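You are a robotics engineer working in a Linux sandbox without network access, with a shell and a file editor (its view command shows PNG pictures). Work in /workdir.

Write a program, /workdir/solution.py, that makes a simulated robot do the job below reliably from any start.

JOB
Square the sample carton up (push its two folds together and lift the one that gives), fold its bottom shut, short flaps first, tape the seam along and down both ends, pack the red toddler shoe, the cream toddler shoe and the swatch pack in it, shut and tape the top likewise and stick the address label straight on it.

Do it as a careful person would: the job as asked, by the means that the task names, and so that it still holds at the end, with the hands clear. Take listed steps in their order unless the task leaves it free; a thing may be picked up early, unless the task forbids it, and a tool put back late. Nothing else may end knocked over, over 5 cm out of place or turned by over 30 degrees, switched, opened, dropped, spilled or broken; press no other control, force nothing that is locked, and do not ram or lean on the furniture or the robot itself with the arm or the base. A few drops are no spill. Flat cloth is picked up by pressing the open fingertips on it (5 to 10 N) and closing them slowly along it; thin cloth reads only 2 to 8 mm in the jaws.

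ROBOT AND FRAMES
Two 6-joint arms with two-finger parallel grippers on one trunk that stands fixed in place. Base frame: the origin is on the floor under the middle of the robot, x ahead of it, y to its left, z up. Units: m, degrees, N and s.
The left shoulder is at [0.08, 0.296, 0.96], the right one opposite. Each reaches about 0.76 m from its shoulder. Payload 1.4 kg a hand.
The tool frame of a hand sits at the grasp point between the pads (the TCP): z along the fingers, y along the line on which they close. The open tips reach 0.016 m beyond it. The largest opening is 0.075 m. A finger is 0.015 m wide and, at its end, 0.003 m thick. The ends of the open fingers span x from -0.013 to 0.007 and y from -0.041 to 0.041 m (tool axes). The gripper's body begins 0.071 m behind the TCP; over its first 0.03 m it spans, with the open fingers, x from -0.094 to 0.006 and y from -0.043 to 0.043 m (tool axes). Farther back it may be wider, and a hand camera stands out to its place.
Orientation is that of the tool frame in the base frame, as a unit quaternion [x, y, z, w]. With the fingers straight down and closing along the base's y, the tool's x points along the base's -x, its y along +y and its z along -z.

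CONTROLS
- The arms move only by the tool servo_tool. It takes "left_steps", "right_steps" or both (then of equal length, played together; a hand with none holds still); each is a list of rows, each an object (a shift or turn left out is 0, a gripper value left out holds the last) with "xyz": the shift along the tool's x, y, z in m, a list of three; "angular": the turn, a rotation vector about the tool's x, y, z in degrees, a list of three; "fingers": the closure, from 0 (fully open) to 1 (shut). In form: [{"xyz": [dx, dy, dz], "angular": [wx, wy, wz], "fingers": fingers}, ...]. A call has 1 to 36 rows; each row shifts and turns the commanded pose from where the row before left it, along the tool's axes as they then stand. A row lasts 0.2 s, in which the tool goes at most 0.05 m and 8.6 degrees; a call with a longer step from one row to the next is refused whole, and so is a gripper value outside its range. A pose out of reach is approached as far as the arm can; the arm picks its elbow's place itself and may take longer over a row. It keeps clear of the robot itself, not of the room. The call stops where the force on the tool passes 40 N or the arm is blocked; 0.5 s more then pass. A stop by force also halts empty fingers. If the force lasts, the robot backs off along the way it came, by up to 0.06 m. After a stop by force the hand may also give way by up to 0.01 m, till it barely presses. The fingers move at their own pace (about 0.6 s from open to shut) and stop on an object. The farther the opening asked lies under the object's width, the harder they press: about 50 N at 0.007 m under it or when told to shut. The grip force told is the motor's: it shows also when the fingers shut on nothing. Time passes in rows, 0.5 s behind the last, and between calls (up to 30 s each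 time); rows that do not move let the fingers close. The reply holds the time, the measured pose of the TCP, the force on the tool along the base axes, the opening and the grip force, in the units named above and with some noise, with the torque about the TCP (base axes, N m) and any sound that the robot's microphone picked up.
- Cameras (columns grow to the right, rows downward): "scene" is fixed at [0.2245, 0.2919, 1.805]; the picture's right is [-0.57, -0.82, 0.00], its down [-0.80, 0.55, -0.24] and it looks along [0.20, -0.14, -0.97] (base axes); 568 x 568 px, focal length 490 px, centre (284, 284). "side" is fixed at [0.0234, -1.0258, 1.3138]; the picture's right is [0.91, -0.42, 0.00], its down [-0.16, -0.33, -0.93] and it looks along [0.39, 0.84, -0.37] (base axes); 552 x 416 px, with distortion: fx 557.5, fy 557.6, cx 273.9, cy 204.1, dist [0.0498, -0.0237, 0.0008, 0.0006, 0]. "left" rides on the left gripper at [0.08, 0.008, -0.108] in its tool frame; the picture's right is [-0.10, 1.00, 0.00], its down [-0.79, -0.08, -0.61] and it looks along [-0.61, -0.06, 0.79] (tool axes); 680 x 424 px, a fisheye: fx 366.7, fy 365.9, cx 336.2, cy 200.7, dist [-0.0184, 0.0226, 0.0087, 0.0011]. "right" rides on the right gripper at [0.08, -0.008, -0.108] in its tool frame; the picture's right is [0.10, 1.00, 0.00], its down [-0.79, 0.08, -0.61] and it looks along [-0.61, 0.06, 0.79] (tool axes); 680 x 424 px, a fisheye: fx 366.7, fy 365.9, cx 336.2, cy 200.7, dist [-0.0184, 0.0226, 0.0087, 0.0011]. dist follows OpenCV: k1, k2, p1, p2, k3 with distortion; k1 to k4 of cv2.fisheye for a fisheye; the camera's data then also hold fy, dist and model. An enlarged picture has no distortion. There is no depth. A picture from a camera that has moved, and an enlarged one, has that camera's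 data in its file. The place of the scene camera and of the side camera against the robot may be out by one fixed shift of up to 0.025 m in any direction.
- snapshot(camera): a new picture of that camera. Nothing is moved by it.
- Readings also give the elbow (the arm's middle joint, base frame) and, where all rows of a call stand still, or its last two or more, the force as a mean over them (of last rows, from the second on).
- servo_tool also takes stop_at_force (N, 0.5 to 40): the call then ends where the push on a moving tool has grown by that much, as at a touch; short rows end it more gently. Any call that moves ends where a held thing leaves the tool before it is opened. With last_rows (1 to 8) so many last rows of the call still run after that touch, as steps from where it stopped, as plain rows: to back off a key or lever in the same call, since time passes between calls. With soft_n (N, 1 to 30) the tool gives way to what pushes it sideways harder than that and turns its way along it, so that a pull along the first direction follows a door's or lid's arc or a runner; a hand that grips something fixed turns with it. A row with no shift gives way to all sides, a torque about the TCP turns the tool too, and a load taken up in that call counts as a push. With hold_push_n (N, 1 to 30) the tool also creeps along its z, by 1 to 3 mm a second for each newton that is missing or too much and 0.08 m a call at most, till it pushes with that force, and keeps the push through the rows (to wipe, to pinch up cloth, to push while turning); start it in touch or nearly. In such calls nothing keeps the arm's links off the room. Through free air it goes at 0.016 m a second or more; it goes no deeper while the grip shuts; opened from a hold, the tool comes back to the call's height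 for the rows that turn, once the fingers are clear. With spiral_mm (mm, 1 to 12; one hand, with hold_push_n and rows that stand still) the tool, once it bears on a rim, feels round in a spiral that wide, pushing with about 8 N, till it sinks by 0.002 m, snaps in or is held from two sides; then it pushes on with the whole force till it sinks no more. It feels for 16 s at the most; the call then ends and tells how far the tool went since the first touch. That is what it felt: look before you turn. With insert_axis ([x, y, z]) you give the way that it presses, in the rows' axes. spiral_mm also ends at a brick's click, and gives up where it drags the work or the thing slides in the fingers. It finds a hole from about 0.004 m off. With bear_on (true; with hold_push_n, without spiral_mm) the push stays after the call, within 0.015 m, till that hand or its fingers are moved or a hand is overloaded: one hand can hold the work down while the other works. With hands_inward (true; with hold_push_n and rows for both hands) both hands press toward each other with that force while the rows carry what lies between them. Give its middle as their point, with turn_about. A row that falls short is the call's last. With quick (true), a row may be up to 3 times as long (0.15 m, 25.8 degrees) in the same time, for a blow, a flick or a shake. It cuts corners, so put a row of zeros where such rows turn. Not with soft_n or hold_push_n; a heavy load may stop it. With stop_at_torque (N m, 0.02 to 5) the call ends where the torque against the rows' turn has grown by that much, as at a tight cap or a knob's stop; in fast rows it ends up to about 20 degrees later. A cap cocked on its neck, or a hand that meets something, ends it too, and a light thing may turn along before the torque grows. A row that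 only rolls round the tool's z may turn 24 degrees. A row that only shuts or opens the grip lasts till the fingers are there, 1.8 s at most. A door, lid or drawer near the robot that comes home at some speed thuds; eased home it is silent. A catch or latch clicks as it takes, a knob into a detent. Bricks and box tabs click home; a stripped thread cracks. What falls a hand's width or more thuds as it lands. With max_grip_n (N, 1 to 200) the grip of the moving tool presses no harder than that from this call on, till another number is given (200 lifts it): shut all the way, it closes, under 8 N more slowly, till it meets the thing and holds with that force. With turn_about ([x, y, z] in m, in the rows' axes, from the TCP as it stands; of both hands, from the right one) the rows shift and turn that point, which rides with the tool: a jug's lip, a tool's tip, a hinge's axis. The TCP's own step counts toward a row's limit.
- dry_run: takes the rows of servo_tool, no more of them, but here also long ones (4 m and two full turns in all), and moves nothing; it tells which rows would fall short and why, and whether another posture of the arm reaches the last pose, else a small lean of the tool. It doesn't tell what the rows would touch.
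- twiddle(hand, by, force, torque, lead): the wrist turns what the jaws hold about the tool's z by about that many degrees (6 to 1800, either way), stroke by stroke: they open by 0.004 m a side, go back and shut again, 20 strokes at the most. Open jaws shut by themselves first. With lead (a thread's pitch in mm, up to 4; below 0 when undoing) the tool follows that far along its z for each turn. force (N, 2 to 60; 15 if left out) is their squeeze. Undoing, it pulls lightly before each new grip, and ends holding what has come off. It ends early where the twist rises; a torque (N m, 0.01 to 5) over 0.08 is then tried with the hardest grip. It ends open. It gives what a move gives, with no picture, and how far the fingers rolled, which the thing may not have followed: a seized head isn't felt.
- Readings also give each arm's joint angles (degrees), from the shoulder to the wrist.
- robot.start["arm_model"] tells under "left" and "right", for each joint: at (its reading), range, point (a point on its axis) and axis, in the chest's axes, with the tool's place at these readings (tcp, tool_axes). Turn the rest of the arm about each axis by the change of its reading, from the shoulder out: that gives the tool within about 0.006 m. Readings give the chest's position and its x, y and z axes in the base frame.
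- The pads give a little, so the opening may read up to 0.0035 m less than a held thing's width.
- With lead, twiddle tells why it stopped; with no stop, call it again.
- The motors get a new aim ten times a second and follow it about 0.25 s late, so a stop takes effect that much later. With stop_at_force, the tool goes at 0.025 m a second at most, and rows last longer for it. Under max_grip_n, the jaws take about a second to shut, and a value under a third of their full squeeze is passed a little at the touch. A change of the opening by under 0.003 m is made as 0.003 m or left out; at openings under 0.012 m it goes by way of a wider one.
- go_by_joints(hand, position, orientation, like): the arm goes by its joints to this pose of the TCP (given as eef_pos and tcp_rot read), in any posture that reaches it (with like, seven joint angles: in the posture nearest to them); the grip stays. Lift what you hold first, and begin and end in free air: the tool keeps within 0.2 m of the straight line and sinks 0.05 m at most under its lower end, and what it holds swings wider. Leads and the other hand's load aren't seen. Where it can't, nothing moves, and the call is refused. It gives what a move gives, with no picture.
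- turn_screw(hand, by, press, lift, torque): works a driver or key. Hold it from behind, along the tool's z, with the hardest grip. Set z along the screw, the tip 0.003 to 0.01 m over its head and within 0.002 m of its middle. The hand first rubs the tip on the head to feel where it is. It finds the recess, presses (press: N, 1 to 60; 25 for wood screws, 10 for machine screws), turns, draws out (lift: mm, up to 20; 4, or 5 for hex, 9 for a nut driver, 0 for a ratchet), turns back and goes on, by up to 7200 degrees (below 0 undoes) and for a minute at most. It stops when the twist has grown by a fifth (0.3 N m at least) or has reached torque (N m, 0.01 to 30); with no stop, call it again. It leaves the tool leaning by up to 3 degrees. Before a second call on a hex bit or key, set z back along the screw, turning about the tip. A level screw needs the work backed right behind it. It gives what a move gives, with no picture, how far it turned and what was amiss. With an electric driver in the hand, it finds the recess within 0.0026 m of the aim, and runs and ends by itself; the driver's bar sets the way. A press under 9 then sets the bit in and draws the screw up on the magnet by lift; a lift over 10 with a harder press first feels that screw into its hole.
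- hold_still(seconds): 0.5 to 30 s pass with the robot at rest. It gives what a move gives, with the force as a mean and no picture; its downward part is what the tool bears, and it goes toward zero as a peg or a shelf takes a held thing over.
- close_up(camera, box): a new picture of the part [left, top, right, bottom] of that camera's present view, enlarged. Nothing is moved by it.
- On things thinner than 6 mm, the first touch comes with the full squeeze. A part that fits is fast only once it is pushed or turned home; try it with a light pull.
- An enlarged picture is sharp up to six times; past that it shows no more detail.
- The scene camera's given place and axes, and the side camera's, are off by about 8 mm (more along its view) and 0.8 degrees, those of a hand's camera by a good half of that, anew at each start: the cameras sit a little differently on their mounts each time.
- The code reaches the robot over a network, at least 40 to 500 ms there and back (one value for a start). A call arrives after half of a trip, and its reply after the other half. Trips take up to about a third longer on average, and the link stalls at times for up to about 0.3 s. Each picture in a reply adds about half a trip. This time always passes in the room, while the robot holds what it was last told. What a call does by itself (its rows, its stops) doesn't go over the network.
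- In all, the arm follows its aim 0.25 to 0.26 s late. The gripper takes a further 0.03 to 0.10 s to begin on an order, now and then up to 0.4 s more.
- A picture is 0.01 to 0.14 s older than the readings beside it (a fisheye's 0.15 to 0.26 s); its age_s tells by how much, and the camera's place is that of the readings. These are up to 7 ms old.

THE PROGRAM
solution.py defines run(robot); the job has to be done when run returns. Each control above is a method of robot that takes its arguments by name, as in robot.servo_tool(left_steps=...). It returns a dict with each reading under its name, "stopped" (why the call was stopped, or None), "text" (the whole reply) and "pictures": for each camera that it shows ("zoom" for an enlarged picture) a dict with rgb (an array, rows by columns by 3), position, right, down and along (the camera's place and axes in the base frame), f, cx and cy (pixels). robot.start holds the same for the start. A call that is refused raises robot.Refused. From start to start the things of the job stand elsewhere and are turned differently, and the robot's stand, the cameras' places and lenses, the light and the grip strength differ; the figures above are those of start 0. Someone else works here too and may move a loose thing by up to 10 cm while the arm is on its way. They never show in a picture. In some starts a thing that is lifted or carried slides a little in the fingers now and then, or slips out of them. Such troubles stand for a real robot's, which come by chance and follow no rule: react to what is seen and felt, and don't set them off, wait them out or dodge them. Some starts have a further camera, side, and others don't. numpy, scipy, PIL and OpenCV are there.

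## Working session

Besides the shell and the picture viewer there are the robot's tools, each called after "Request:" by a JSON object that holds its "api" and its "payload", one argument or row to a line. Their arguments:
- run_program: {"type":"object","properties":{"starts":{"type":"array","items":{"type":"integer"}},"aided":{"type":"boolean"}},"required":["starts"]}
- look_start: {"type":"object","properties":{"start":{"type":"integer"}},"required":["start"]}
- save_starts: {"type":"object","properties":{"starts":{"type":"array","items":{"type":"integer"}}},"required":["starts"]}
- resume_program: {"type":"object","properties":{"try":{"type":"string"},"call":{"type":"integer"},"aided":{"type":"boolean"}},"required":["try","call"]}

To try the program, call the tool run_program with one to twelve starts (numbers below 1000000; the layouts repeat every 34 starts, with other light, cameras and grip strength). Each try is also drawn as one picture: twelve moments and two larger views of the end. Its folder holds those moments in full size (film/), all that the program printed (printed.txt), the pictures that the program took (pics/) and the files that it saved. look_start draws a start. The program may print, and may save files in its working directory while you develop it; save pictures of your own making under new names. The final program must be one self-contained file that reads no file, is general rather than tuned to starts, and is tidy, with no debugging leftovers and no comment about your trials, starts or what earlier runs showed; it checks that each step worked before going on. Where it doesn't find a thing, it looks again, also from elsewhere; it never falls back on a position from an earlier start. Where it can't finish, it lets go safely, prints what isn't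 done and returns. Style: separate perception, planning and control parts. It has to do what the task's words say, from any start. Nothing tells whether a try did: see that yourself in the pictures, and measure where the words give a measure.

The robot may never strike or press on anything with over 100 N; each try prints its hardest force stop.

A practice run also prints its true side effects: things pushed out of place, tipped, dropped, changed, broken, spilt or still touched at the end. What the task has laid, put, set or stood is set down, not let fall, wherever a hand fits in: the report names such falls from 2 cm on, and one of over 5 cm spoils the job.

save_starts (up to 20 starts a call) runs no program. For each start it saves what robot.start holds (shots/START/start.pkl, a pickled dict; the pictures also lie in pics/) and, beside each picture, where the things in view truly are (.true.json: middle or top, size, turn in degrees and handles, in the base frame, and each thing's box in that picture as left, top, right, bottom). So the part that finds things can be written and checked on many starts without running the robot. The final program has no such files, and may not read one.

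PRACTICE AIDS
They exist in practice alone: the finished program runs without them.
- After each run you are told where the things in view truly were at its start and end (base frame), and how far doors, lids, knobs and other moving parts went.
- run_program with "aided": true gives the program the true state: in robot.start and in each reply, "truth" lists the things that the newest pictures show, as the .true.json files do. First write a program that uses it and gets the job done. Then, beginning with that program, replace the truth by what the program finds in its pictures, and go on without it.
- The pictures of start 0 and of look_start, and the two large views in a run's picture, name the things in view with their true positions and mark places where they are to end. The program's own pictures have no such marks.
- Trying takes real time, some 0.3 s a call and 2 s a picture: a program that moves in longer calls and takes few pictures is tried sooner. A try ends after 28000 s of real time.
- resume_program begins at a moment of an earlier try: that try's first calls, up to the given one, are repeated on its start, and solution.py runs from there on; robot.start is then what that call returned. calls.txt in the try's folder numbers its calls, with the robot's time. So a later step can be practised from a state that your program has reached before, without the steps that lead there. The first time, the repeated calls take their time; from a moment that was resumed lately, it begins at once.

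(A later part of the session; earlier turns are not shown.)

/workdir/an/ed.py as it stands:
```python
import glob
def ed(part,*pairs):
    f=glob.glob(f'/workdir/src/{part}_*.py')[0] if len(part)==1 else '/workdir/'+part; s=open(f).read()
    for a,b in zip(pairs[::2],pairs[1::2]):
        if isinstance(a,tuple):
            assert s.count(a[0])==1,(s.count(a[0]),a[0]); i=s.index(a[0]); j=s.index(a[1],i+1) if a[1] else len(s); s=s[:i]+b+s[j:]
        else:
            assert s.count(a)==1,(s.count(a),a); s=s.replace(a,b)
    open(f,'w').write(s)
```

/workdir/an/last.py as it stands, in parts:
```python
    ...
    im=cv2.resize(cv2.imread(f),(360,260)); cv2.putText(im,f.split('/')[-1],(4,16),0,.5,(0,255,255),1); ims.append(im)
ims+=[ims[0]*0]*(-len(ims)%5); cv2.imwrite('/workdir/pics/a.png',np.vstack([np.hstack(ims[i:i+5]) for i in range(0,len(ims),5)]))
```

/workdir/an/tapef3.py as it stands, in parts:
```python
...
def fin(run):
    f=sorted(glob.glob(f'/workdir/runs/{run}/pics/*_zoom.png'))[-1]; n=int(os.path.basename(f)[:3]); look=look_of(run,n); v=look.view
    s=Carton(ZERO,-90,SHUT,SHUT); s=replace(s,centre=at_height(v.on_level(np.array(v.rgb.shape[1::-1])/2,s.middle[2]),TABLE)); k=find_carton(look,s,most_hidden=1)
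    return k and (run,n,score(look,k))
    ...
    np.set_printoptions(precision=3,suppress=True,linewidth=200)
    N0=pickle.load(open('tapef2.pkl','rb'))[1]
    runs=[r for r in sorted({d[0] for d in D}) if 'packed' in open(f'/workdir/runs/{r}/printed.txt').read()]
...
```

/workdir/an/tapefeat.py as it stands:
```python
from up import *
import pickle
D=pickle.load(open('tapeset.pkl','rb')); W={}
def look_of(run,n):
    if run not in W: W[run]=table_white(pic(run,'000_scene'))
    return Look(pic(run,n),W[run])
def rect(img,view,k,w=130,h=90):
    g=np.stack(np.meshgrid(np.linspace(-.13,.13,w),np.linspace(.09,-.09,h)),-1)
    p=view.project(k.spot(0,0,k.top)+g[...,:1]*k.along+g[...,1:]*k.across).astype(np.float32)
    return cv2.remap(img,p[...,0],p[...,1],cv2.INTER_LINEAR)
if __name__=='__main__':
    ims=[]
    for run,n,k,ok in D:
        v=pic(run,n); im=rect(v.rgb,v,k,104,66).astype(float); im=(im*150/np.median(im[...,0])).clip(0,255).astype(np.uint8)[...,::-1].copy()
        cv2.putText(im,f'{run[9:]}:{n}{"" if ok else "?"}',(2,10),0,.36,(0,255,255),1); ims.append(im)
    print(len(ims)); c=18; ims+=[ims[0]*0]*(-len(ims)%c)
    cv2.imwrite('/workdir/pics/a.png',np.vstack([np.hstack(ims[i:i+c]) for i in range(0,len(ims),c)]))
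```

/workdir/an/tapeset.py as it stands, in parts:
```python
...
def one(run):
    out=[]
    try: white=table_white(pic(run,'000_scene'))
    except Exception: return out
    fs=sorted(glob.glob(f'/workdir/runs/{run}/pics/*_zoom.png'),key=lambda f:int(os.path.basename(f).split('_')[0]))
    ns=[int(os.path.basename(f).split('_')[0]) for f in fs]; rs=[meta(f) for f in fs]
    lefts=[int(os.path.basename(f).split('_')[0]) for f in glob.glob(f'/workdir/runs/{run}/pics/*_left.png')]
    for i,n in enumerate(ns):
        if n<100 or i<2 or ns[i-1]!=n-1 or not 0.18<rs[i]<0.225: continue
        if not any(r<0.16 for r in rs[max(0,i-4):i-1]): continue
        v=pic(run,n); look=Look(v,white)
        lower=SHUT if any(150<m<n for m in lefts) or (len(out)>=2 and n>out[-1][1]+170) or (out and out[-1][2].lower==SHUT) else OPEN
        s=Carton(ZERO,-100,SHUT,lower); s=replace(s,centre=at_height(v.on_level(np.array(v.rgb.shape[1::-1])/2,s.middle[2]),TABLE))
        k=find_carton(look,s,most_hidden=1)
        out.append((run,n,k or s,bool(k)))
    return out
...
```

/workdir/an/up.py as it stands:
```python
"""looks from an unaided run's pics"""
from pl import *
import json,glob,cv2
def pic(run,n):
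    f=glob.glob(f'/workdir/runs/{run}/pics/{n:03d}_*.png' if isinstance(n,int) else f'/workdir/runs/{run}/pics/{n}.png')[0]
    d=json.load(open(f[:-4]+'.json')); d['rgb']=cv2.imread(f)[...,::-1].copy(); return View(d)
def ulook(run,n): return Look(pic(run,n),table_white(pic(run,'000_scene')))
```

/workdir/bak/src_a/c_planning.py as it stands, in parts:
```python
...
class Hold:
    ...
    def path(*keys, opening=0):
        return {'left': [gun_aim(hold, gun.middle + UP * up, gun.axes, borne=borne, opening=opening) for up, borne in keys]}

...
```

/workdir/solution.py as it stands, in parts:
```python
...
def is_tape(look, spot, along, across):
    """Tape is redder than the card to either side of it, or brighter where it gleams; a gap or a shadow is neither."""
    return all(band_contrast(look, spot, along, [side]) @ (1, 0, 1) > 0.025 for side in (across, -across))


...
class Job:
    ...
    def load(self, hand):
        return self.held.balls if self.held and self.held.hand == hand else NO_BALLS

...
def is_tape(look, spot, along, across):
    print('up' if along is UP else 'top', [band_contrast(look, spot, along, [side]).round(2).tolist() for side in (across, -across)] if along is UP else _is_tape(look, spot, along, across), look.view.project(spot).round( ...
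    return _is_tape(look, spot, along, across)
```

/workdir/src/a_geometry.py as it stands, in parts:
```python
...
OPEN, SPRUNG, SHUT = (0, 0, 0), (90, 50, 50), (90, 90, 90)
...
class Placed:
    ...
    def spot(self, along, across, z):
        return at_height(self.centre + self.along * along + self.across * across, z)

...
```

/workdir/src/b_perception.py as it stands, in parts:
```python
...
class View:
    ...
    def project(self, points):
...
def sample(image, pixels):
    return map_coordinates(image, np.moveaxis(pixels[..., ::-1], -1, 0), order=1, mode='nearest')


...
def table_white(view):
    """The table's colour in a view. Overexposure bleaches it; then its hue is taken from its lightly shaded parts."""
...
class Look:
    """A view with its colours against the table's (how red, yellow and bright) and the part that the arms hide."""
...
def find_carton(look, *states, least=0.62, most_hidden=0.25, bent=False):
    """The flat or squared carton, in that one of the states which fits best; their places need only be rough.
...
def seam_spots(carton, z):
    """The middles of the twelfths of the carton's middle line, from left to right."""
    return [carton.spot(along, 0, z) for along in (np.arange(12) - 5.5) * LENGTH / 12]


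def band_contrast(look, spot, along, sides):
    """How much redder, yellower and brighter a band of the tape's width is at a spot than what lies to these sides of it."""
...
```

Request:
{"api": "run_program", "payload": {
  "starts": [260,233,240]
}}

```text
start 260: the program ran to its end; ended at 577 s after 222 calls; force stops 0; side effects: none; picture: runs/119_start260/film.png
truly, at the start (base frame, m): sample carton middle [0.378, -0.087, 0.742], turned -97.0 degrees; toddler shoe middle [0.331, 0.417, 0.762], turned -54.0 degrees; sample carton inside top [0.334, -0.082, 0.828], turned -97.0 degrees; toddler shoe middle [0.516, 0.447, 0.763], turned 161.0 degrees; swatch pack middle [0.542, 0.315, 0.752], turned -171.0 degrees; address label middle [0.417, -0.452, 0.815], turned -122.0 degrees; sample carton left bottom flap middle [0.293, -0.042, 0.749], turned to 0.0 degrees (shut 90.0, open 0.0); sample carton front bottom flap middle [0.285, -0.076, 0.742], turned to 0.0 degrees (shut 90.0, open 0.0); sample carton left wall middle [0.382, -0.052, 0.749], turned to 2.0 degrees (shut 90.0, open 0.0); red tape gun middle [0.466, 0.155, 0.769], turned -3.0 degrees; sample carton back bottom flap middle [0.265, -0.245, 0.752], turned to 0.0 degrees (shut 90.0, open 0.0); sample carton back wall middle [0.358, -0.256, 0.752], turned to 178.0 degrees (shut 90.0, open 0.0); sample carton left top flap middle [0.472, -0.063, 0.749], turned to 0.0 degrees (shut 90.0, open 0.0); sample carton front top flap middle [0.471, -0.098, 0.742], turned to 0.0 degrees (shut 90.0, open 0.0); sample carton back top flap middle [0.451, -0.267, 0.752], turned to 0.0 degrees (shut 90.0, open 0.0)
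truly, at the end (base frame, m): sample carton middle [0.495, -0.143, 0.876], turned 87.0 degrees; toddler shoe middle [0.331, 0.417, 0.762], turned -54.0 degrees; sample carton inside top [0.409, -0.138, 0.921], turned 87.0 degrees; toddler shoe middle [0.516, 0.447, 0.763], turned 161.0 degrees; swatch pack middle [0.542, 0.315, 0.752], turned -171.0 degrees; address label middle [0.417, -0.452, 0.815], turned -122.0 degrees; label feeder middle [0.439, -0.466, 0.777], turned -122.0 degrees; sample carton left wall middle [0.401, -0.257, 0.876], turned to 88.3 degrees (shut 90.0, open 0.0); sample carton left bottom flap middle [0.405, -0.214, 0.919], turned to 95.2 degrees (shut 90.0, open 0.0); cream jar middle [0.195, -0.813, 0.763], turned -95.0 degrees; sample carton left top flap middle [0.401, -0.257, 0.787], turned to -0.0 degrees (shut 90.0, open 0.0); sample carton back bottom flap middle [0.365, -0.13, 0.927], turned to 90.5 degrees (shut 90.0, open 0.0); sample carton back wall middle [0.322, -0.128, 0.876], turned to 91.7 degrees (shut 90.0, open 0.0); buffing brush middle [0.269, -0.854, 0.761], turned -91.0 degrees
truly, parts that move: sample carton left bottom flap turns from 90 (shut) to 0 (open) degrees: 0 at the start, 0 to 156.3 on the way, 95.2 at the end; sample carton front bottom flap turns from 90 (shut) to 0 (open) degrees: 0 at the start, 0 to 90.6 on the way, 90.4 at the end; sample carton left wall turns from 90 (shut) to 0 (open) degrees: 2 at the start, 2 to 135 on the way, 88.3 at the end; sample carton back bottom flap turns from 90 (shut) to 0 (open) degrees: 0 at the start, -6.1 to 90.7 on the way, 90.5 at the end; sample carton back wall turns from 90 (shut) to 0 (open) degrees: 178 at the start, 45 to 178 on the way, 91.7 at the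 end; sample carton left top flap turns from 90 (shut) to 0 (open) degrees: 0 at the start, 0 to 0 on the way, -0 at the end; sample carton front top flap turns from 90 (shut) to 0 (open) degrees: 0 at the start, 0 to 2.4 on the way, 2.2 at the end; sample carton back top flap turns from 90 (shut) to 0 (open) degrees: 0 at the start, -1.3 to 0.7 on the way, -0.7 at the end
up [[0.29, 0.52, -0.08], [0.25, 0.49, -0.08]] [341. 131.]; up [[0.26, 0.6, -0.07], [0.25, 0.51, -0.06]] [345. 116.]; top True ; top True ; top True ; top True ; top True ; top True ; top True ; top True ; top False ; top False ; top False ; top False ; up [[0.24, 0.47, -0.06], [0.26, 0.46, -0.1]] [340. 132.]; up [[0.27, 0.52, -0.08], [0.27, 0.48, -0.11]] [344. 117.]; top True ; top True ; top True ; top True ; top True ; top True ; top True ; top True ; top True ; top True ; top True ; top True ; The carton is packed, taped and labelled.

start 233: the program ran to its end; ended at 651 s after 236 calls; force stops 0; side effects: none; picture: runs/119_start233/film.png
truly, at the start (base frame, m): sample carton middle [0.423, -0.052, 0.742], turned -77.0 degrees; toddler shoe middle [0.294, 0.316, 0.762], turned 15.0 degrees; sample carton inside top [0.379, -0.062, 0.828], turned -77.0 degrees; toddler shoe middle [0.335, 0.434, 0.763], turned 160.0 degrees; swatch pack middle [0.483, 0.403, 0.752], turned -76.0 degrees; address label middle [0.475, -0.404, 0.815], turned -74.0 degrees; sample carton right bottom flap middle [0.38, -0.272, 0.745], turned to -0.0 degrees (shut 90.0, open 0.0); label feeder middle [0.5, -0.397, 0.777], turned -74.0 degrees; sample carton back bottom flap middle [0.368, -0.238, 0.752], turned to 0.0 degrees (shut 90.0, open 0.0); red tape gun middle [0.417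, 0.173, 0.769], turned 12.0 degrees; sample carton back wall middle [0.46, -0.218, 0.752], turned to 178.0 degrees (shut 90.0, open 0.0); sample carton left wall middle [0.415, -0.018, 0.749], turned to 2.0 degrees (shut 90.0, open 0.0); sample carton left bottom flap middle [0.327, -0.037, 0.749], turned to 0.0 degrees (shut 90.0, open 0.0); sample carton right top flap middle [0.555, -0.232, 0.745], turned to -0.0 degrees (shut 90.0, open 0.0); sample carton back top flap middle [0.552, -0.197, 0.752], turned to 0.0 degrees (shut 90.0, open 0.0); sample carton left top flap middle [0.503, 0.002, 0.749], turned to 0.0 degrees (shut 90.0, open 0.0)
truly, at the end (base frame, m): sample carton middle [0.495, -0.135, 0.876], turned 85.0 degrees; toddler shoe middle [0.294, 0.316, 0.762], turned 15.0 degrees; sample carton inside top [0.409, -0.128, 0.921], turned 85.0 degrees; toddler shoe middle [0.335, 0.434, 0.763], turned 160.0 degrees; swatch pack middle [0.483, 0.403, 0.752], turned -76.0 degrees; address label middle [0.475, -0.404, 0.815], turned -74.0 degrees; sample carton left wall middle [0.399, -0.249, 0.876], turned to 89.6 degrees (shut 90.0, open 0.0); sample carton left bottom flap middle [0.403, -0.207, 0.917], turned to 98.0 degrees (shut 90.0, open 0.0); cream jar middle [0.33, -0.798, 0.763], turned -86.0 degrees; sample carton left top flap middle [0.399, -0.249, 0.787], turned to -0.0 degrees (shut 90.0, open 0.0); label feeder middle [0.5, -0.397, 0.777], turned -74.0 degrees; sample carton back bottom flap middle [0.365, -0.124, 0.927], turned to 90.7 degrees (shut 90.0, open 0.0); sample carton back wall middle [0.322, -0.12, 0.876], turned to 90.4 degrees (shut 90.0, open 0.0)
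truly, parts that move: sample carton right bottom flap turns from 90 (shut) to 0 (open) degrees: -0 at the start, -0 to 161.4 on the way, 98.4 at the end; sample carton back bottom flap turns from 90 (shut) to 0 (open) degrees: 0 at the start, -7.9 to 90.7 on the way, 90.7 at the end; sample carton back wall turns from 90 (shut) to 0 (open) degrees: 178 at the start, 45 to 178 on the way, 90.4 at the end; sample carton left wall turns from 90 (shut) to 0 (open) degrees: 2 at the start, 2 to 135 on the way, 89.6 at the end; sample carton left bottom flap turns from 90 (shut) to 0 (open) degrees: 0 at the start, 0 to 153.4 on the way, 98 at the end; sample carton right top flap turns from 90 (shut) to 0 (open) degrees: -0 at the start, -0 to -0 on the way, -0 at the end; sample carton back top flap turns from 90 (shut) to 0 (open) degrees: 0 at the start, -1.4 to 0.6 on the way, -0.8 at the end; sample carton left top flap turns from 90 (shut) to 0 (open) degrees: 0 at the start, 0 to 0 on the way, -0 at the end
up [[0.24, 0.57, -0.09], [0.25, 0.6, -0.06]] [330. 137.]; up [[0.25, 0.53, -0.09], [0.27, 0.54, -0.06]] [334. 121.]; top True ; top True ; top True ; top True ; top True ; top True ; top True ; top True ; top False ; top False ; top False ; top False ; up [[0.26, 0.5, -0.1], [0.26, 0.59, -0.05]] [330. 141.]; up [[0.25, 0.5, -0.1], [0.25, 0.55, -0.05]] [334. 125.]; top True ; top True ; top True ; top True ; top True ; top True ; top True ; top True ; top True ; top True ; top True ; top True ; The carton is packed, taped and labelled.

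start 240: the program ran to its end; ended at 678 s after 242 calls; force stops 0; side effects: none; picture: runs/119_start240/film.png
truly, at the start (base frame, m): sample carton middle [0.451, -0.072, 0.742], turned -89.0 degrees; toddler shoe middle [0.448, 0.265, 0.762], turned -1.0 degrees; sample carton inside top [0.406, -0.073, 0.828], turned -89.0 degrees; toddler shoe middle [0.413, 0.405, 0.763], turned 123.0 degrees; swatch pack middle [0.65, 0.284, 0.752], turned -148.0 degrees; address label middle [0.405, -0.438, 0.815], turned -103.0 degrees; sample carton front bottom flap middle [0.357, -0.073, 0.742], turned to 0.0 degrees (shut 90.0, open 0.0); sample carton left bottom flap middle [0.361, -0.038, 0.749], turned to 0.0 degrees (shut 90.0, open 0.0); sample carton back bottom flap middle [0.359, -0.243, 0.752], turned to 0.0 degrees (shut 90.0, open 0.0); sample carton left wall middle [0.451, -0.037, 0.749], turned to 2.0 degrees (shut 90.0, open 0.0); sample carton right bottom flap middle [0.363, -0.278, 0.745], turned to -0.0 degrees (shut 90.0, open 0.0); red tape gun middle [0.511, 0.14, 0.769], turned 8.0 degrees; sample carton back wall middle [0.452, -0.242, 0.752], turned to 178.0 degrees (shut 90.0, open 0.0); sample carton left top flap middle [0.54, -0.037, 0.749], turned to 0.0 degrees (shut 90.0, open 0.0); sample carton front top flap middle [0.545, -0.072, 0.742], turned to 0.0 degrees (shut 90.0, open 0.0); sample carton back top flap middle [0.546, -0.242, 0.752], turned to 0.0 degrees (shut 90.0, open 0.0)
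truly, at the end (base frame, m): sample carton middle [0.492, -0.139, 0.876], turned 86.0 degrees; toddler shoe middle [0.448, 0.265, 0.762], turned -1.0 degrees; sample carton inside top [0.406, -0.133, 0.921], turned 86.0 degrees; toddler shoe middle [0.413, 0.405, 0.763], turned 123.0 degrees; swatch pack middle [0.65, 0.284, 0.752], turned -148.0 degrees; address label middle [0.405, -0.438, 0.815], turned -103.0 degrees; label feeder middle [0.43, -0.444, 0.777], turned -103.0 degrees; sample carton left wall middle [0.398, -0.254, 0.876], turned to 89.4 degrees (shut 90.0, open 0.0); sample carton left bottom flap middle [0.401, -0.211, 0.918], turned to 97.6 degrees (shut 90.0, open 0.0); sample carton left top flap middle [0.398, -0.254, 0.787], turned to -0.0 degrees (shut 90.0, open 0.0); cream jar middle [0.336, -0.829, 0.763], turned -92.0 degrees; sample carton back bottom flap middle [0.362, -0.128, 0.927], turned to 90.7 degrees (shut 90.0, open 0.0); sample carton back wall middle [0.319, -0.126, 0.876], turned to 90.6 degrees (shut 90.0, open 0.0)
truly, parts that move: sample carton front bottom flap turns from 90 (shut) to 0 (open) degrees: 0 at the start, 0 to 90.8 on the way, 90.6 at the end; sample carton left bottom flap turns from 90 (shut) to 0 (open) degrees: 0 at the start, 0 to 153.1 on the way, 97.6 at the end; sample carton back bottom flap turns from 90 (shut) to 0 (open) degrees: 0 at the start, -4.5 to 90.7 on the way, 90.7 at the end; sample carton left wall turns from 90 (shut) to 0 (open) degrees: 2 at the start, 2 to 135 on the way, 89.4 at the end; sample carton right bottom flap turns from 90 (shut) to 0 (open) degrees: -0 at the start, -0 to 161.5 on the way, 98.4 at the end; sample carton back wall turns from 90 (shut) to 0 (open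) degrees: 178 at the start, 45 to 178 on the way, 90.6 at the end; sample carton left top flap turns from 90 (shut) to 0 (open) degrees: 0 at the start, 0 to 0 on the way, -0 at the end; sample carton front top flap turns from 90 (shut) to 0 (open) degrees: 0 at the start, 0 to 3.5 on the way, 1.7 at the end
up [[0.21, 0.37, -0.04], [0.24, 0.38, -0.07]] [331. 135.]; up [[0.23, 0.35, -0.04], [0.22, 0.39, -0.04]] [336. 119.]; top True ; top True ; top True ; top True ; top True ; top True ; top True ; top True ; top False ; top False ; top False ; top False ; up [[0.21, 0.3, -0.06], [0.22, 0.32, -0.06]] [336. 139.]; up [[0.21, 0.32, -0.06], [0.23, 0.37, -0.06]] [340. 123.]; top True ; top True ; top True ; top True ; top True ; top True ; top True ; top True ; top True ; top True ; top True ; top True ; The carton is packed, taped and labelled.
```

```bash
cd /workdir; cat src/[a-e]_*.py > solution.py; cat > an/ends3.py <<'EOF'
"""ends3.py RUN starts.. -> each leg look (left camera) with the seam look that follows it"""
import sys,glob,os,cv2,numpy as np,json
rows=[]
for s in sys.argv[2:]:
    d=f'/workdir/runs/{sys.argv[1]}_start{s}/pics/'; num=lambda f:int(os.path.basename(f).split('_')[0]); row=[]
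    fs=sorted(glob.glob(d+'*.png'),key=num)
    for i,f in enumerate(fs):
        if not f.endswith('_left.png') or num(f)<100: continue
        a=json.load(open(f[:-4]+'.json'))['along']
        if a[1]>-0.6 or a[2]<-0.66 or not fs[i+1].endswith('zoom.png') or num(fs[i+1])>num(f)+4 or not fs[i-1].endswith('zoom.png'): continue
        leg=cv2.imread(f)[20:210,230:440].astype(float); leg=(leg*130/np.median(leg[...,2])).clip(0,255).astype(np.uint8)
        top=cv2.resize(cv2.imread(fs[i+1])[50:-50,50:-50],(190,190),interpolation=cv2.INTER_AREA)
        im=np.hstack([leg,top]); cv2.putText(im,f'{s}:{num(f)}',(3,14),0,.5,(0,255,255),1); row.append(im)
    rows.append(row)
print([len(r) for r in rows]); z=np.zeros((190,400,3),np.uint8); rows=[r[i:i+4] for r in rows for i in range(0,len(r),4)]; m=max(map(len,rows))
cv2.imwrite('/workdir/pics/a.png',np.vstack([np.hstack(r+[z]*(m-len(r))) for r in rows]))
EOF
python3 an/ends3.py 119 260 233 240
```

```text
[2, 2, 2]
```

View /workdir/pics/a.png

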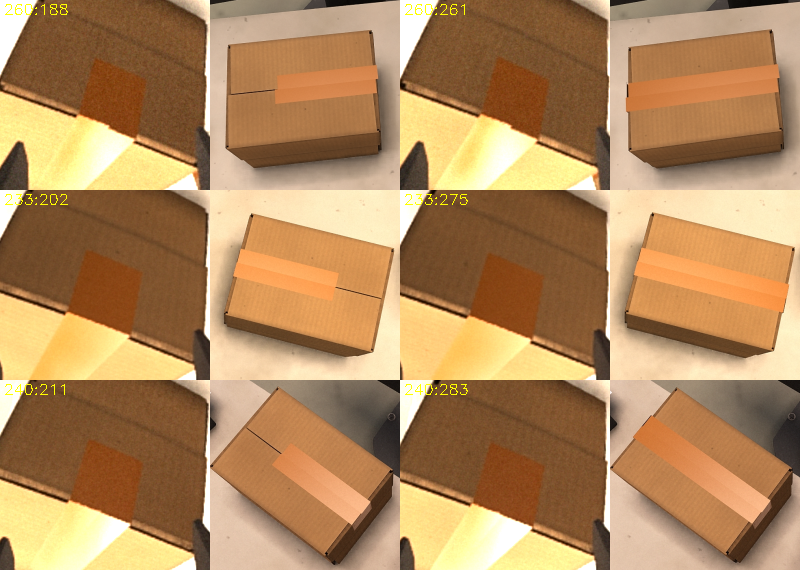

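```bash
cd /workdir/an; cat > tapef4.py <<'EOF'
from tapefeat import *
from multiprocessing import Pool
def feats(look,k): 
    S=seam_spots(k,k.top)
    return np.array([[band_contrast(look,s,k.along,[side]) for side in (k.across,-k.across)] for s in S]),np.array([band_contrast(look,s,k.along,(k.across,-k.across)) for s in S])
def pos(d):
    run,n,k,_=d; out=[]; w=table_white(pic(run,'000_scene')); v=pic(run,n); rgb=v.rgb
    card=np.median(sample(rgb[...,0].astype(float),v.project(np.array([k.spot(a,c,k.top) for a in (-.08,-.04,0) for c in (-.05,.05)]))))
    for g in (1,245/card,280/card,60/card):
        v.rgb=(rgb*float(g)).clip(0,255).astype(np.uint8); out.append(feats(Look(v,w),k))
    return run,n,out,card
def neg(d):
    run,m=d[:2]; look=look_of(run,m); k=next(x[2] for x in D if x[0]==run and x[1]>m)
    c=find_carton(look,replace(k,upper=SPRUNG),most_hidden=1); return run,m,feats(look,replace(c,upper=SHUT))
if __name__=='__main__':
    _,N0,first=pickle.load(open('tapef2.pkl','rb')); bad={('260',183),('260',299),('231',664),('241',525),('184',497),('161',509)}
    with Pool(2) as p: P=p.map(pos,[d for d in D if d[3] and (d[0][9:],d[1]) not in bad]); N=p.map(neg,[n for n in N0 if (n[0][9:],n[1]) not in bad])
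    print('card red',np.percentile([p[3] for p in P],(0,5,50,95,99,100)))
    for name,f in (('old',lambda F:np.linalg.norm(F[1],axis=1)/2),('sum',lambda F:(F[0]@(1,0,1)).min(1)),('clip',lambda F:(F[0][...,0].clip(0)+F[0][...,2]).min(1))):
        print(name,[(int(sum(f(p[2][i])[:6].min()<.025 for p in P)),np.sort([f(p[2][i])[:6].min() for p in P])[:3].round(3)) for i in range(4)],'neg',np.sort([f(n[2])[:6].min() for n in N])[-3:].round(3),'bare',np.sort([f(p[2][0])[8:10].min() for p in P if (p[0],p[1]) in first])[-3:].round(3))
EOF
time python3 tapef4.py
```

```text
card red [116.9374 123.1487 154.8226 184.3482 238.3634 241.5572]
old [(0, array([0.034, 0.035, 0.042])), (2, array([0.021, 0.025, 0.025])), (0, array([0.031, 0.036, 0.037])), (0, array([0.034, 0.035, 0.041]))] neg [0.094 0.194 0.215] bare [0.039 0.132 0.135]
sum [(0, array([0.046, 0.05 , 0.054])), (155, array([-0.188, -0.171, -0.168])), (238, array([-0.195, -0.185, -0.182])), (0, array([0.05 , 0.05 , 0.051]))] neg [-0.001  0.     0.002] bare [-0.005 -0.002  0.001]
clip [(0, array([0.053, 0.062, 0.073])), (67, array([0.   , 0.001, 0.002])), (160, array([0., 0., 0.])), (0, array([0.051, 0.059, 0.073]))] neg [0.002 0.004 0.007] bare [-0.002 -0.001  0.001]
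real	0m47.439s
user	1m24.885s
sys	0m6.273s
```

```bash
cd /workdir/an; python3 - <<'EOF'
s=open('tapef4.py').read()
a=s.index("(('old'"); b=s.index(":\n        print(name")
s=s[:a]+"[('pos%.1f'%w,lambda F,w=w:(F[0][...,:2].clip(0)@(1,w)+F[0][...,2]).min(1)) for w in (.3,.5,1)]+[('max',lambda F:(F[0][...,:2].max(-1).clip(0)+F[0][...,2]).min(1))]"+s[b:]
open('tapef4.py','w').write(s)
EOF
time python3 tapef4.py
```

```text
card red [116.9374 123.1487 154.8226 184.3482 238.3634 241.5572]
pos0.3 [(0, array([0.053, 0.062, 0.073])), (11, array([0.014, 0.014, 0.018])), (14, array([0.01 , 0.013, 0.015])), (0, array([0.051, 0.059, 0.073]))] neg [0.004 0.004 0.007] bare [-0.001 -0.     0.001]
pos0.5 [(0, array([0.053, 0.062, 0.073])), (5, array([0.014, 0.02 , 0.022])), (6, array([0.013, 0.017, 0.02 ])), (0, array([0.051, 0.059, 0.073]))] neg [0.004 0.004 0.007] bare [-0.001  0.001  0.002]
pos1.0 [(0, array([0.053, 0.062, 0.073])), (2, array([0.014, 0.025, 0.026])), (2, array([0.013, 0.024, 0.026])), (0, array([0.051, 0.059, 0.073]))] neg [0.004 0.004 0.007] bare [-0.001  0.001  0.003]
max [(0, array([0.053, 0.062, 0.073])), (2, array([0.014, 0.025, 0.026])), (2, array([0.013, 0.024, 0.026])), (0, array([0.051, 0.059, 0.073]))] neg [0.002 0.004 0.007] bare [-0.002 -0.001  0.001]
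real	0m44.882s
user	1m21.761s
sys	0m5.213s
```

```bash
cd /workdir/an; python3 - <<'EOF'
from ed import ed
ed('b',("def is_tape(","def flap_angle"),'''def is_tape(look, spot, along, across):
    """Tape is warmer in colour than the card to either side of it, or brighter where it gleams; a gap is much darker."""
    contrasts = [band_contrast(look, spot, along, [side]) for side in (across, -across)]
    return all(max(red, yellow, 0) + bright > 0.022 for red, yellow, bright in contrasts)


''')
EOF
cd ..; cat src/[a-e]_*.py > solution.py; python3 -m py_compile solution.py; (cd an; python3 lint.py; python3 - <<'EOF'
from tapefeat import *
print([(d[0],d[1]) for d in D if d[3] and not all(is_tape(l,s,d[2].along,d[2].across) for l in [look_of(d[0],d[1])] for s in seam_spots(d[2],d[2].top)[:6])])
EOF
); rm -rf bak/src_c26a; cp -r src bak/src_c26a; cp solution.py bak/solution_run120.py; diff bak/solution_run115.py solution.py; ls runs | sed 's/.*start//' | sort -n | uniq | tail -22 | tr '\n' ' '
```

```text
Counter({130: 76, 140: 10, 150: 1}) 3055
[('112_start231', 664), ('115_start241', 525), ('115_start260', 183), ('115_start260', 299)]
304a305,308
>     def on_left_end(self, depth):
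>         """A point on the middle line of the left end wall, so far under its top."""
>         return self.spot(-LENGTH / 2 - BOARD, 0, self.top - depth)
> 
693c697,699
<     plain, has_tape = not shaded(open_end * np.linspace(-0.04, 0.075, 6), 0.7), np.mean(taped(look, carton, z)) > 0.4
---
>     plain = not shaded(open_end * np.linspace(-0.04, 0.075, 6), 0.7)
>     contrasts = [band_contrast(look, spot, carton.along, (carton.across, -carton.across)) for spot in seam_spots(carton, z)]
>     has_tape = np.mean(np.linalg.norm(contrasts, axis=1) > 0.05) > 0.4
700,703c706,714
< def taped(look, carton, z):
<     """For each twelfth of the carton's middle line, from left to right: whether its colour differs from the card's beside it."""
<     def colour(along, offsets):
<         points = [carton.spot(along + step, offset, z) for step in (-0.003, 0, 0.003) for offset in offsets]
---
> def seam_spots(carton, z):
>     """The middles of the twelfths of the carton's middle line, from left to right."""
>     return [carton.spot(along, 0, z) for along in (np.arange(12) - 5.5) * LENGTH / 12]
> 
> 
> def band_contrast(look, spot, along, sides):
>     """How much redder, yellower and brighter a band of the tape's width is at a spot than what lies to these sides of it."""
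>     def colour(*offsets):
>         points = [spot + along * step + side * offset for step in (-0.003, 0, 0.003) for side in sides for offset in offsets]
706,707c717,723
<     return [np.linalg.norm(colour(along, (-0.014, -0.008, 0.008, 0.014)) - colour(along, (-0.04, -0.034, 0.034, 0.04))) > 0.05
<             for along in (np.arange(12) - 5.5) * LENGTH / 12]
---
>     return colour(0.008, 0.014) - colour(0.034, 0.04)
> 
> 
> def is_tape(look, spot, along, across):
>     """Tape is warmer in colour than the card to either side of it, or brighter where it gleams; a gap is much darker."""
>     contrasts = [band_contrast(look, spot, along, [side]) for side in (across, -across)]
>     return all(max(red, yellow, 0) + bright > 0.022 for red, yellow, bright in contrasts)
1315a1332,1341
> def plan_see_end(carton, bench):
>     """The left hand's camera faces the carton's left end wall."""
>     def build(carton, distance, **angles):
>         aim = Aim(carton.on_left_end(0.03), hand_axes(carton, 'left', **angles), FULL_OPENING, at=line_of_sight(distance))
>         sight = aim.axes @ (line_of_sight(distance) - line_of_sight(0))
>         return Stroke({'come': {'left': [aim]}}, carton.boxes(), 0, gaps=[sight @ carton.along - 0.6 * distance])
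> 
>     return tune(build, carton, bench, distance=(0.22, 0.28, 0.36), pitch=(-25, 0, 25), lean=(5, 30, 50), roll=(20, 60, 100))
> 
> 
2405a2432,2446
>     def see_seam(self):
>         """Which twelfths of the seam, from left to right, are under tape."""
>         carton, spots = self.carton, seam_spots(self.carton, self.carton.top)
>         for swing in (55, 95):
>             self.stand_aside(swing=swing)
>             look = self.look(carton.middle, 0.2)
>             if look.at(look.hidden, spots).max() < 0.5:
>                 break
>         return [is_tape(look, spot, carton.along, carton.across) for spot in spots]
> 
>     def see_tape_down_end(self):
>         self.come(feasible(plan_see_end(self.carton, self.bench)).phases['come'])
>         look = Look(self.hand_view('left'), self.eyes.white)
>         return all(is_tape(look, self.carton.on_left_end(depth), UP, self.carton.across) for depth in (0.015, 0.03))
> 
2733c2774
<         """Two strips that overlap in the middle of the seam, each running down one end."""
---
>         """Strips that overlap in the middle of the seam, each running down one end."""
2735,2739c2776,2783
<         self.tape_left_half()
<         self.tidy_gun()
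<         self.turn_round()
<         self.tape_left_half()
<         self.tidy_gun()
---
>         for turns in range(4):
>             if turns:
>                 self.turn_round()
>             seam = self.tape_left_half()
>             self.tidy_gun()
>             if turns and all(seam):
>                 return
>         raise Trouble('the tape does not cover the whole seam')
2787a2832
>         """Tells which twelfths of the seam are then under tape."""
2794,2798c2839,2843
<         laid, self.strip_laid = self.strip_laid, False
<         end, *seam = taped(self.look(self.carton.middle, 0.2), self.carton, self.carton.top)[:6]
<         if not end or not all(seam):
<             trim.farther = min(trim.farther + 0.005 * (not end), 0.012)
<             trim.sways += not all(seam) or trim.farther > 0.007
---
>         runs_down, seam = self.strip_laid and self.see_tape_down_end(), self.see_seam()
>         self.strip_laid = False
>         if not all(seam[:6]):
>             trim.farther = min(trim.farther + 0.005 * (not seam[0]), 0.012)
>             trim.sways += not all(seam[1:6]) or trim.farther > 0.007
2801c2846
<         if not laid:
---
>         if not runs_down:
2802a2848
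>         return seam
232 233 234 235 236 237 238 239 240 241 242 246 248 252 253 257 258 260 263 271 273 291 
```

Request:
{"api": "run_program", "payload": {
  "starts": [243,244,245,247,249,250,251,254,255,256,259,261]
}}

```text
start 243: the program ran to its end; ended at 1478 s after 535 calls; force stops 0; side effects: none; picture: runs/120_start243/film.png
truly, at the start (base frame, m): toddler shoe middle [0.395, 0.424, 0.762], turned 2.0 degrees; sample carton inside top [0.439, -0.04, 0.828], turned -91.0 degrees; toddler shoe middle [0.384, 0.321, 0.763], turned 11.0 degrees; swatch pack middle [0.578, 0.352, 0.752], turned 60.0 degrees; address label middle [0.439, -0.43, 0.815], turned -91.0 degrees; label feeder middle [0.465, -0.43, 0.777], turned -91.0 degrees; sample carton right bottom flap middle [0.388, -0.243, 0.745], turned to -0.0 degrees (shut 90.0, open 0.0); sample carton back bottom flap middle [0.385, -0.208, 0.752], turned to 0.0 degrees (shut 90.0, open 0.0); sample carton right wall middle [0.478, -0.246, 0.745], turned to 2.0 degrees (shut 90.0, open 0.0); sample carton back wall middle [0.479, -0.211, 0.752], turned to 178.0 degrees (shut 90.0, open 0.0); sample carton right top flap middle [0.568, -0.248, 0.745], turned to -0.0 degrees (shut 90.0, open 0.0); sample carton back top flap middle [0.573, -0.213, 0.752], turned to 0.0 degrees (shut 90.0, open 0.0); cream jar middle [0.332, -0.822, 0.763], turned -91.0 degrees
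truly, at the end (base frame, m): sample carton middle [0.365, -0.075, 0.792], turned 62.0 degrees; toddler shoe middle [0.426, -0.069, 0.768], turned 59.0 degrees; sample carton inside top [0.442, -0.116, 0.748], turned 62.0 degrees; toddler shoe middle [0.484, -0.094, 0.769], turned 60.0 degrees; swatch pack middle [0.408, -0.186, 0.76], turned -113.0 degrees; address label middle [0.405, -0.105, 0.845], turned -28.0 degrees; label feeder middle [0.465, -0.43, 0.777], turned -91.0 degrees; cream jar middle [0.332, -0.822, 0.763], turned -91.0 degrees; sample carton left wall middle [0.387, -0.221, 0.792], turned to 87.8 degrees (shut 90.0, open 0.0)
truly, parts that move: sample carton right bottom flap turns from 90 (shut) to 0 (open) degrees: -0 at the start, -0 to 161.4 on the way, 89.7 at the end; sample carton back bottom flap turns from 90 (shut) to 0 (open) degrees: 0 at the start, -5.8 to 90.7 on the way, 90 at the end; sample carton right wall turns from 90 (shut) to 0 (open) degrees: 2 at the start, 2 to 135 on the way, 87.8 at the end; sample carton back wall turns from 90 (shut) to 0 (open) degrees: 178 at the start, 45 to 178 on the way, 92.2 at the end; sample carton right top flap turns from 90 (shut) to 0 (open) degrees: -0 at the start, -0 to 115.1 on the way, 89.9 at the end; sample carton back top flap turns from 90 (shut) to 0 (open) degrees: 0 at the start, -1 to 90.3 on the way, 90.2 at the end; sample carton left bottom flap turns from 90 (shut) to 0 (open) degrees: 0 at the start, 0 to 154.4 on the way, 89.7 at the end; sample carton front bottom flap turns from 90 (shut) to 0 (open) degrees: 0 at the start, 0 to 90.7 on the way, 90 at the end
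The carton is packed, taped and labelled.

start 244: the program ran to its end; ended at 1746 s after 583 calls; force stops 1, the hardest at 42 N; side effects: none; picture: runs/120_start244/film.png
truly, at the start (base frame, m): toddler shoe middle [0.427, 0.28, 0.762], turned -4.0 degrees; sample carton inside top [0.286, -0.027, 0.828], turned -90.0 degrees; toddler shoe middle [0.474, 0.439, 0.763], turned 127.0 degrees; swatch pack middle [0.31, 0.474, 0.752], turned -150.0 degrees; address label middle [0.423, -0.44, 0.815], turned -57.0 degrees; sample carton left bottom flap middle [0.241, 0.008, 0.749], turned to 0.0 degrees (shut 90.0, open 0.0); sample carton front bottom flap middle [0.237, -0.027, 0.742], turned to 0.0 degrees (shut 90.0, open 0.0); sample carton left wall middle [0.331, 0.009, 0.749], turned to 2.0 degrees (shut 90.0, open 0.0); sample carton left top flap middle [0.42, 0.009, 0.749], turned to 0.0 degrees (shut 90.0, open 0.0); sample carton back bottom flap middle [0.237, -0.197, 0.752], turned to 0.0 degrees (shut 90.0, open 0.0); sample carton front top flap middle [0.424, -0.026, 0.742], turned to 0.0 degrees (shut 90.0, open 0.0); sample carton back wall middle [0.331, -0.196, 0.752], turned to 178.0 degrees (shut 90.0, open 0.0); sample carton right bottom flap middle [0.241, -0.232, 0.745], turned to -0.0 degrees (shut 90.0, open 0.0); sample carton right wall middle [0.331, -0.232, 0.745], turned to 2.0 degrees (shut 90.0, open 0.0); sample carton back top flap middle [0.425, -0.196, 0.752], turned to 0.0 degrees (shut 90.0, open 0.0); red tape gun middle [0.409, 0.151, 0.769], turned 9.0 degrees
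truly, at the end (base frame, m): sample carton middle [0.293, -0.133, 0.792], turned 71.0 degrees; toddler shoe middle [0.346, -0.107, 0.768], turned 73.0 degrees; sample carton inside top [0.375, -0.162, 0.748], turned 71.0 degrees; toddler shoe middle [0.409, -0.14, 0.768], turned -107.0 degrees; swatch pack middle [0.347, -0.237, 0.76], turned 69.0 degrees; address label middle [0.333, -0.15, 0.845], turned -20.0 degrees; sample carton left wall middle [0.334, -0.278, 0.792], turned to 90.8 degrees (shut 90.0, open 0.0); sample carton left top flap middle [0.349, -0.238, 0.839], turned to 89.9 degrees (shut 90.0, open 0.0); label feeder middle [0.445, -0.426, 0.777], turned -57.0 degrees; cream jar middle [0.289, -0.813, 0.763], turned -88.0 degrees; sample carton left bottom flap middle [0.349, -0.238, 0.745], turned to 89.7 degrees (shut 90.0, open 0.0); sample carton front top flap middle [0.334, -0.147, 0.843], turned to 90.1 degrees (shut 90.0, open 0.0)
truly, parts that move: sample carton left bottom flap turns from 90 (shut) to 0 (open) degrees: 0 at the start, 0 to 158.8 on the way, 89.7 at the end; sample carton front bottom flap turns from 90 (shut) to 0 (open) degrees: 0 at the start, -1.5 to 90.7 on the way, 90 at the end; sample carton left wall turns from 90 (shut) to 0 (open) degrees: 2 at the start, 2 to 135 on the way, 90.8 at the end; sample carton left top flap turns from 90 (shut) to 0 (open) degrees: 0 at the start, -1.3 to 116.2 on the way, 89.9 at the end; sample carton back bottom flap turns from 90 (shut) to 0 (open) degrees: 0 at the start, -18.4 to 90.7 on the way, 90 at the end; sample carton front top flap turns from 90 (shut) to 0 (open) degrees: 0 at the start, 0 to 90.3 on the way, 90.1 at the end; sample carton back wall turns from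 90 (shut) to 0 (open) degrees: 178 at the start, 45 to 178 on the way, 89.2 at the end; sample carton right bottom flap turns from 90 (shut) to 0 (open) degrees: -0 at the start, -0 to 160.5 on the way, 89.7 at the end
Trying again: stopped in row 14 (right hand): the force on the tool passed its limit at 42 N (the readings are from after the stop); the commanded pose is now the measured one.
Trying again: a flap does not go down.
The carton is packed, taped and labelled.

start 245: the program ran to its end; ended at 1563 s after 602 calls; force stops 0; side effects: none; picture: runs/120_start245/film.png
truly, at the start (base frame, m): sample carton middle [0.449, 0.058, 0.742], turned -84.0 degrees; toddler shoe middle [0.395, 0.512, 0.762], turned -162.0 degrees; sample carton inside top [0.405, 0.054, 0.828], turned -84.0 degrees; toddler shoe middle [0.423, 0.388, 0.763], turned -142.0 degrees; swatch pack middle [0.622, 0.432, 0.752], turned -39.0 degrees; address label middle [0.586, -0.396, 0.815], turned -77.0 degrees; sample carton back bottom flap middle [0.373, -0.12, 0.752], turned to 0.0 degrees (shut 90.0, open 0.0); sample carton front bottom flap middle [0.356, 0.049, 0.742], turned to 0.0 degrees (shut 90.0, open 0.0); sample carton right bottom flap middle [0.38, -0.155, 0.745], turned to -0.0 degrees (shut 90.0, open 0.0); sample carton left bottom flap middle [0.356, 0.084, 0.749], turned to 0.0 degrees (shut 90.0, open 0.0); sample carton back wall middle [0.466, -0.111, 0.752], turned to 178.0 degrees (shut 90.0, open 0.0); sample carton left wall middle [0.446, 0.093, 0.749], turned to 2.0 degrees (shut 90.0, open 0.0); sample carton back top flap middle [0.559, -0.101, 0.752], turned to 0.0 degrees (shut 90.0, open 0.0); sample carton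 front top flap middle [0.543, 0.068, 0.742], turned to 0.0 degrees (shut 90.0, open 0.0); sample carton left top flap middle [0.535, 0.102, 0.749], turned to 0.0 degrees (shut 90.0, open 0.0); red tape gun middle [0.495, 0.225, 0.769], turned 16.0 degrees
truly, at the end (base frame, m): sample carton middle [0.424, -0.115, 0.792], turned 77.0 degrees; toddler shoe middle [0.487, -0.097, 0.768], turned -104.0 degrees; sample carton inside top [0.508, -0.135, 0.748], turned 77.0 degrees; toddler shoe middle [0.546, -0.107, 0.768], turned -104.0 degrees; swatch pack middle [0.489, -0.21, 0.76], turned -102.0 degrees; address label middle [0.464, -0.123, 0.845], turned -13.0 degrees; cream jar middle [0.427, -0.767, 0.763], turned -85.0 degrees
truly, parts that move: sample carton back bottom flap turns from 90 (shut) to 0 (open) degrees: 0 at the start, -6.4 to 90.5 on the way, 90 at the end; sample carton front bottom flap turns from 90 (shut) to 0 (open) degrees: 0 at the start, 0 to 90.5 on the way, 90 at the end; sample carton right bottom flap turns from 90 (shut) to 0 (open) degrees: -0 at the start, -0 to 160.3 on the way, 89.7 at the end; sample carton left bottom flap turns from 90 (shut) to 0 (open) degrees: 0 at the start, 0 to 158.6 on the way, 89.7 at the end; sample carton back wall turns from 90 (shut) to 0 (open) degrees: 178 at the start, 45 to 178 on the way, 92.3 at the end; sample carton left wall turns from 90 (shut) to 0 (open) degrees: 2 at the start, 2 to 135 on the way, 87.7 at the end; sample carton back top flap turns from 90 (shut) to 0 (open) degrees: 0 at the start, -1.5 to 90.3 on the way, 90.2 at the end; sample carton front top flap turns from 90 (shut) to 0 (open) degrees: 0 at the start, 0 to 90.3 on the way, 90.1 at the end
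Trying again: what the fingers held has left them.
The carton is packed, taped and labelled.

start 247: the program ran to its end; ended at 1549 s after 588 calls; force stops 0; side effects: none; picture: runs/120_start247/film.png
truly, at the start (base frame, m): toddler shoe middle [0.387, 0.256, 0.762], turned -6.0 degrees; sample carton inside top [0.429, -0.037, 0.828], turned -111.0 degrees; toddler shoe middle [0.562, 0.297, 0.763], turned -11.0 degrees; swatch pack middle [0.367, 0.369, 0.752], turned -173.0 degrees; address label middle [0.35, -0.445, 0.815], turned -98.0 degrees; label feeder middle [0.376, -0.448, 0.777], turned -98.0 degrees; red tape gun middle [0.465, 0.132, 0.769], turned 8.0 degrees; sample carton left bottom flap middle [0.399, 0.012, 0.749], turned to 0.0 degrees (shut 90.0, open 0.0); sample carton front bottom flap middle [0.383, -0.019, 0.742], turned to 0.0 degrees (shut 90.0, open 0.0); sample carton right wall middle [0.397, -0.244, 0.745], turned to 2.0 degrees (shut 90.0, open 0.0); sample carton right bottom flap middle [0.313, -0.212, 0.745], turned to -0.0 degrees (shut 90.0, open 0.0); sample carton left wall middle [0.483, -0.02, 0.749], turned to 2.0 degrees (shut 90.0, open 0.0); sample carton back wall middle [0.41, -0.211, 0.752], turned to 178.0 degrees (shut 90.0, open 0.0); sample carton back bottom flap middle [0.322, -0.178, 0.752], turned to 0.0 degrees (shut 90.0, open 0.0); sample carton right top flap middle [0.481, -0.276, 0.745], turned to -0.0 degrees (shut 90.0, open 0.0); sample carton back top flap middle [0.497, -0.245, 0.752], turned to 0.0 degrees (shut 90.0, open 0.0)
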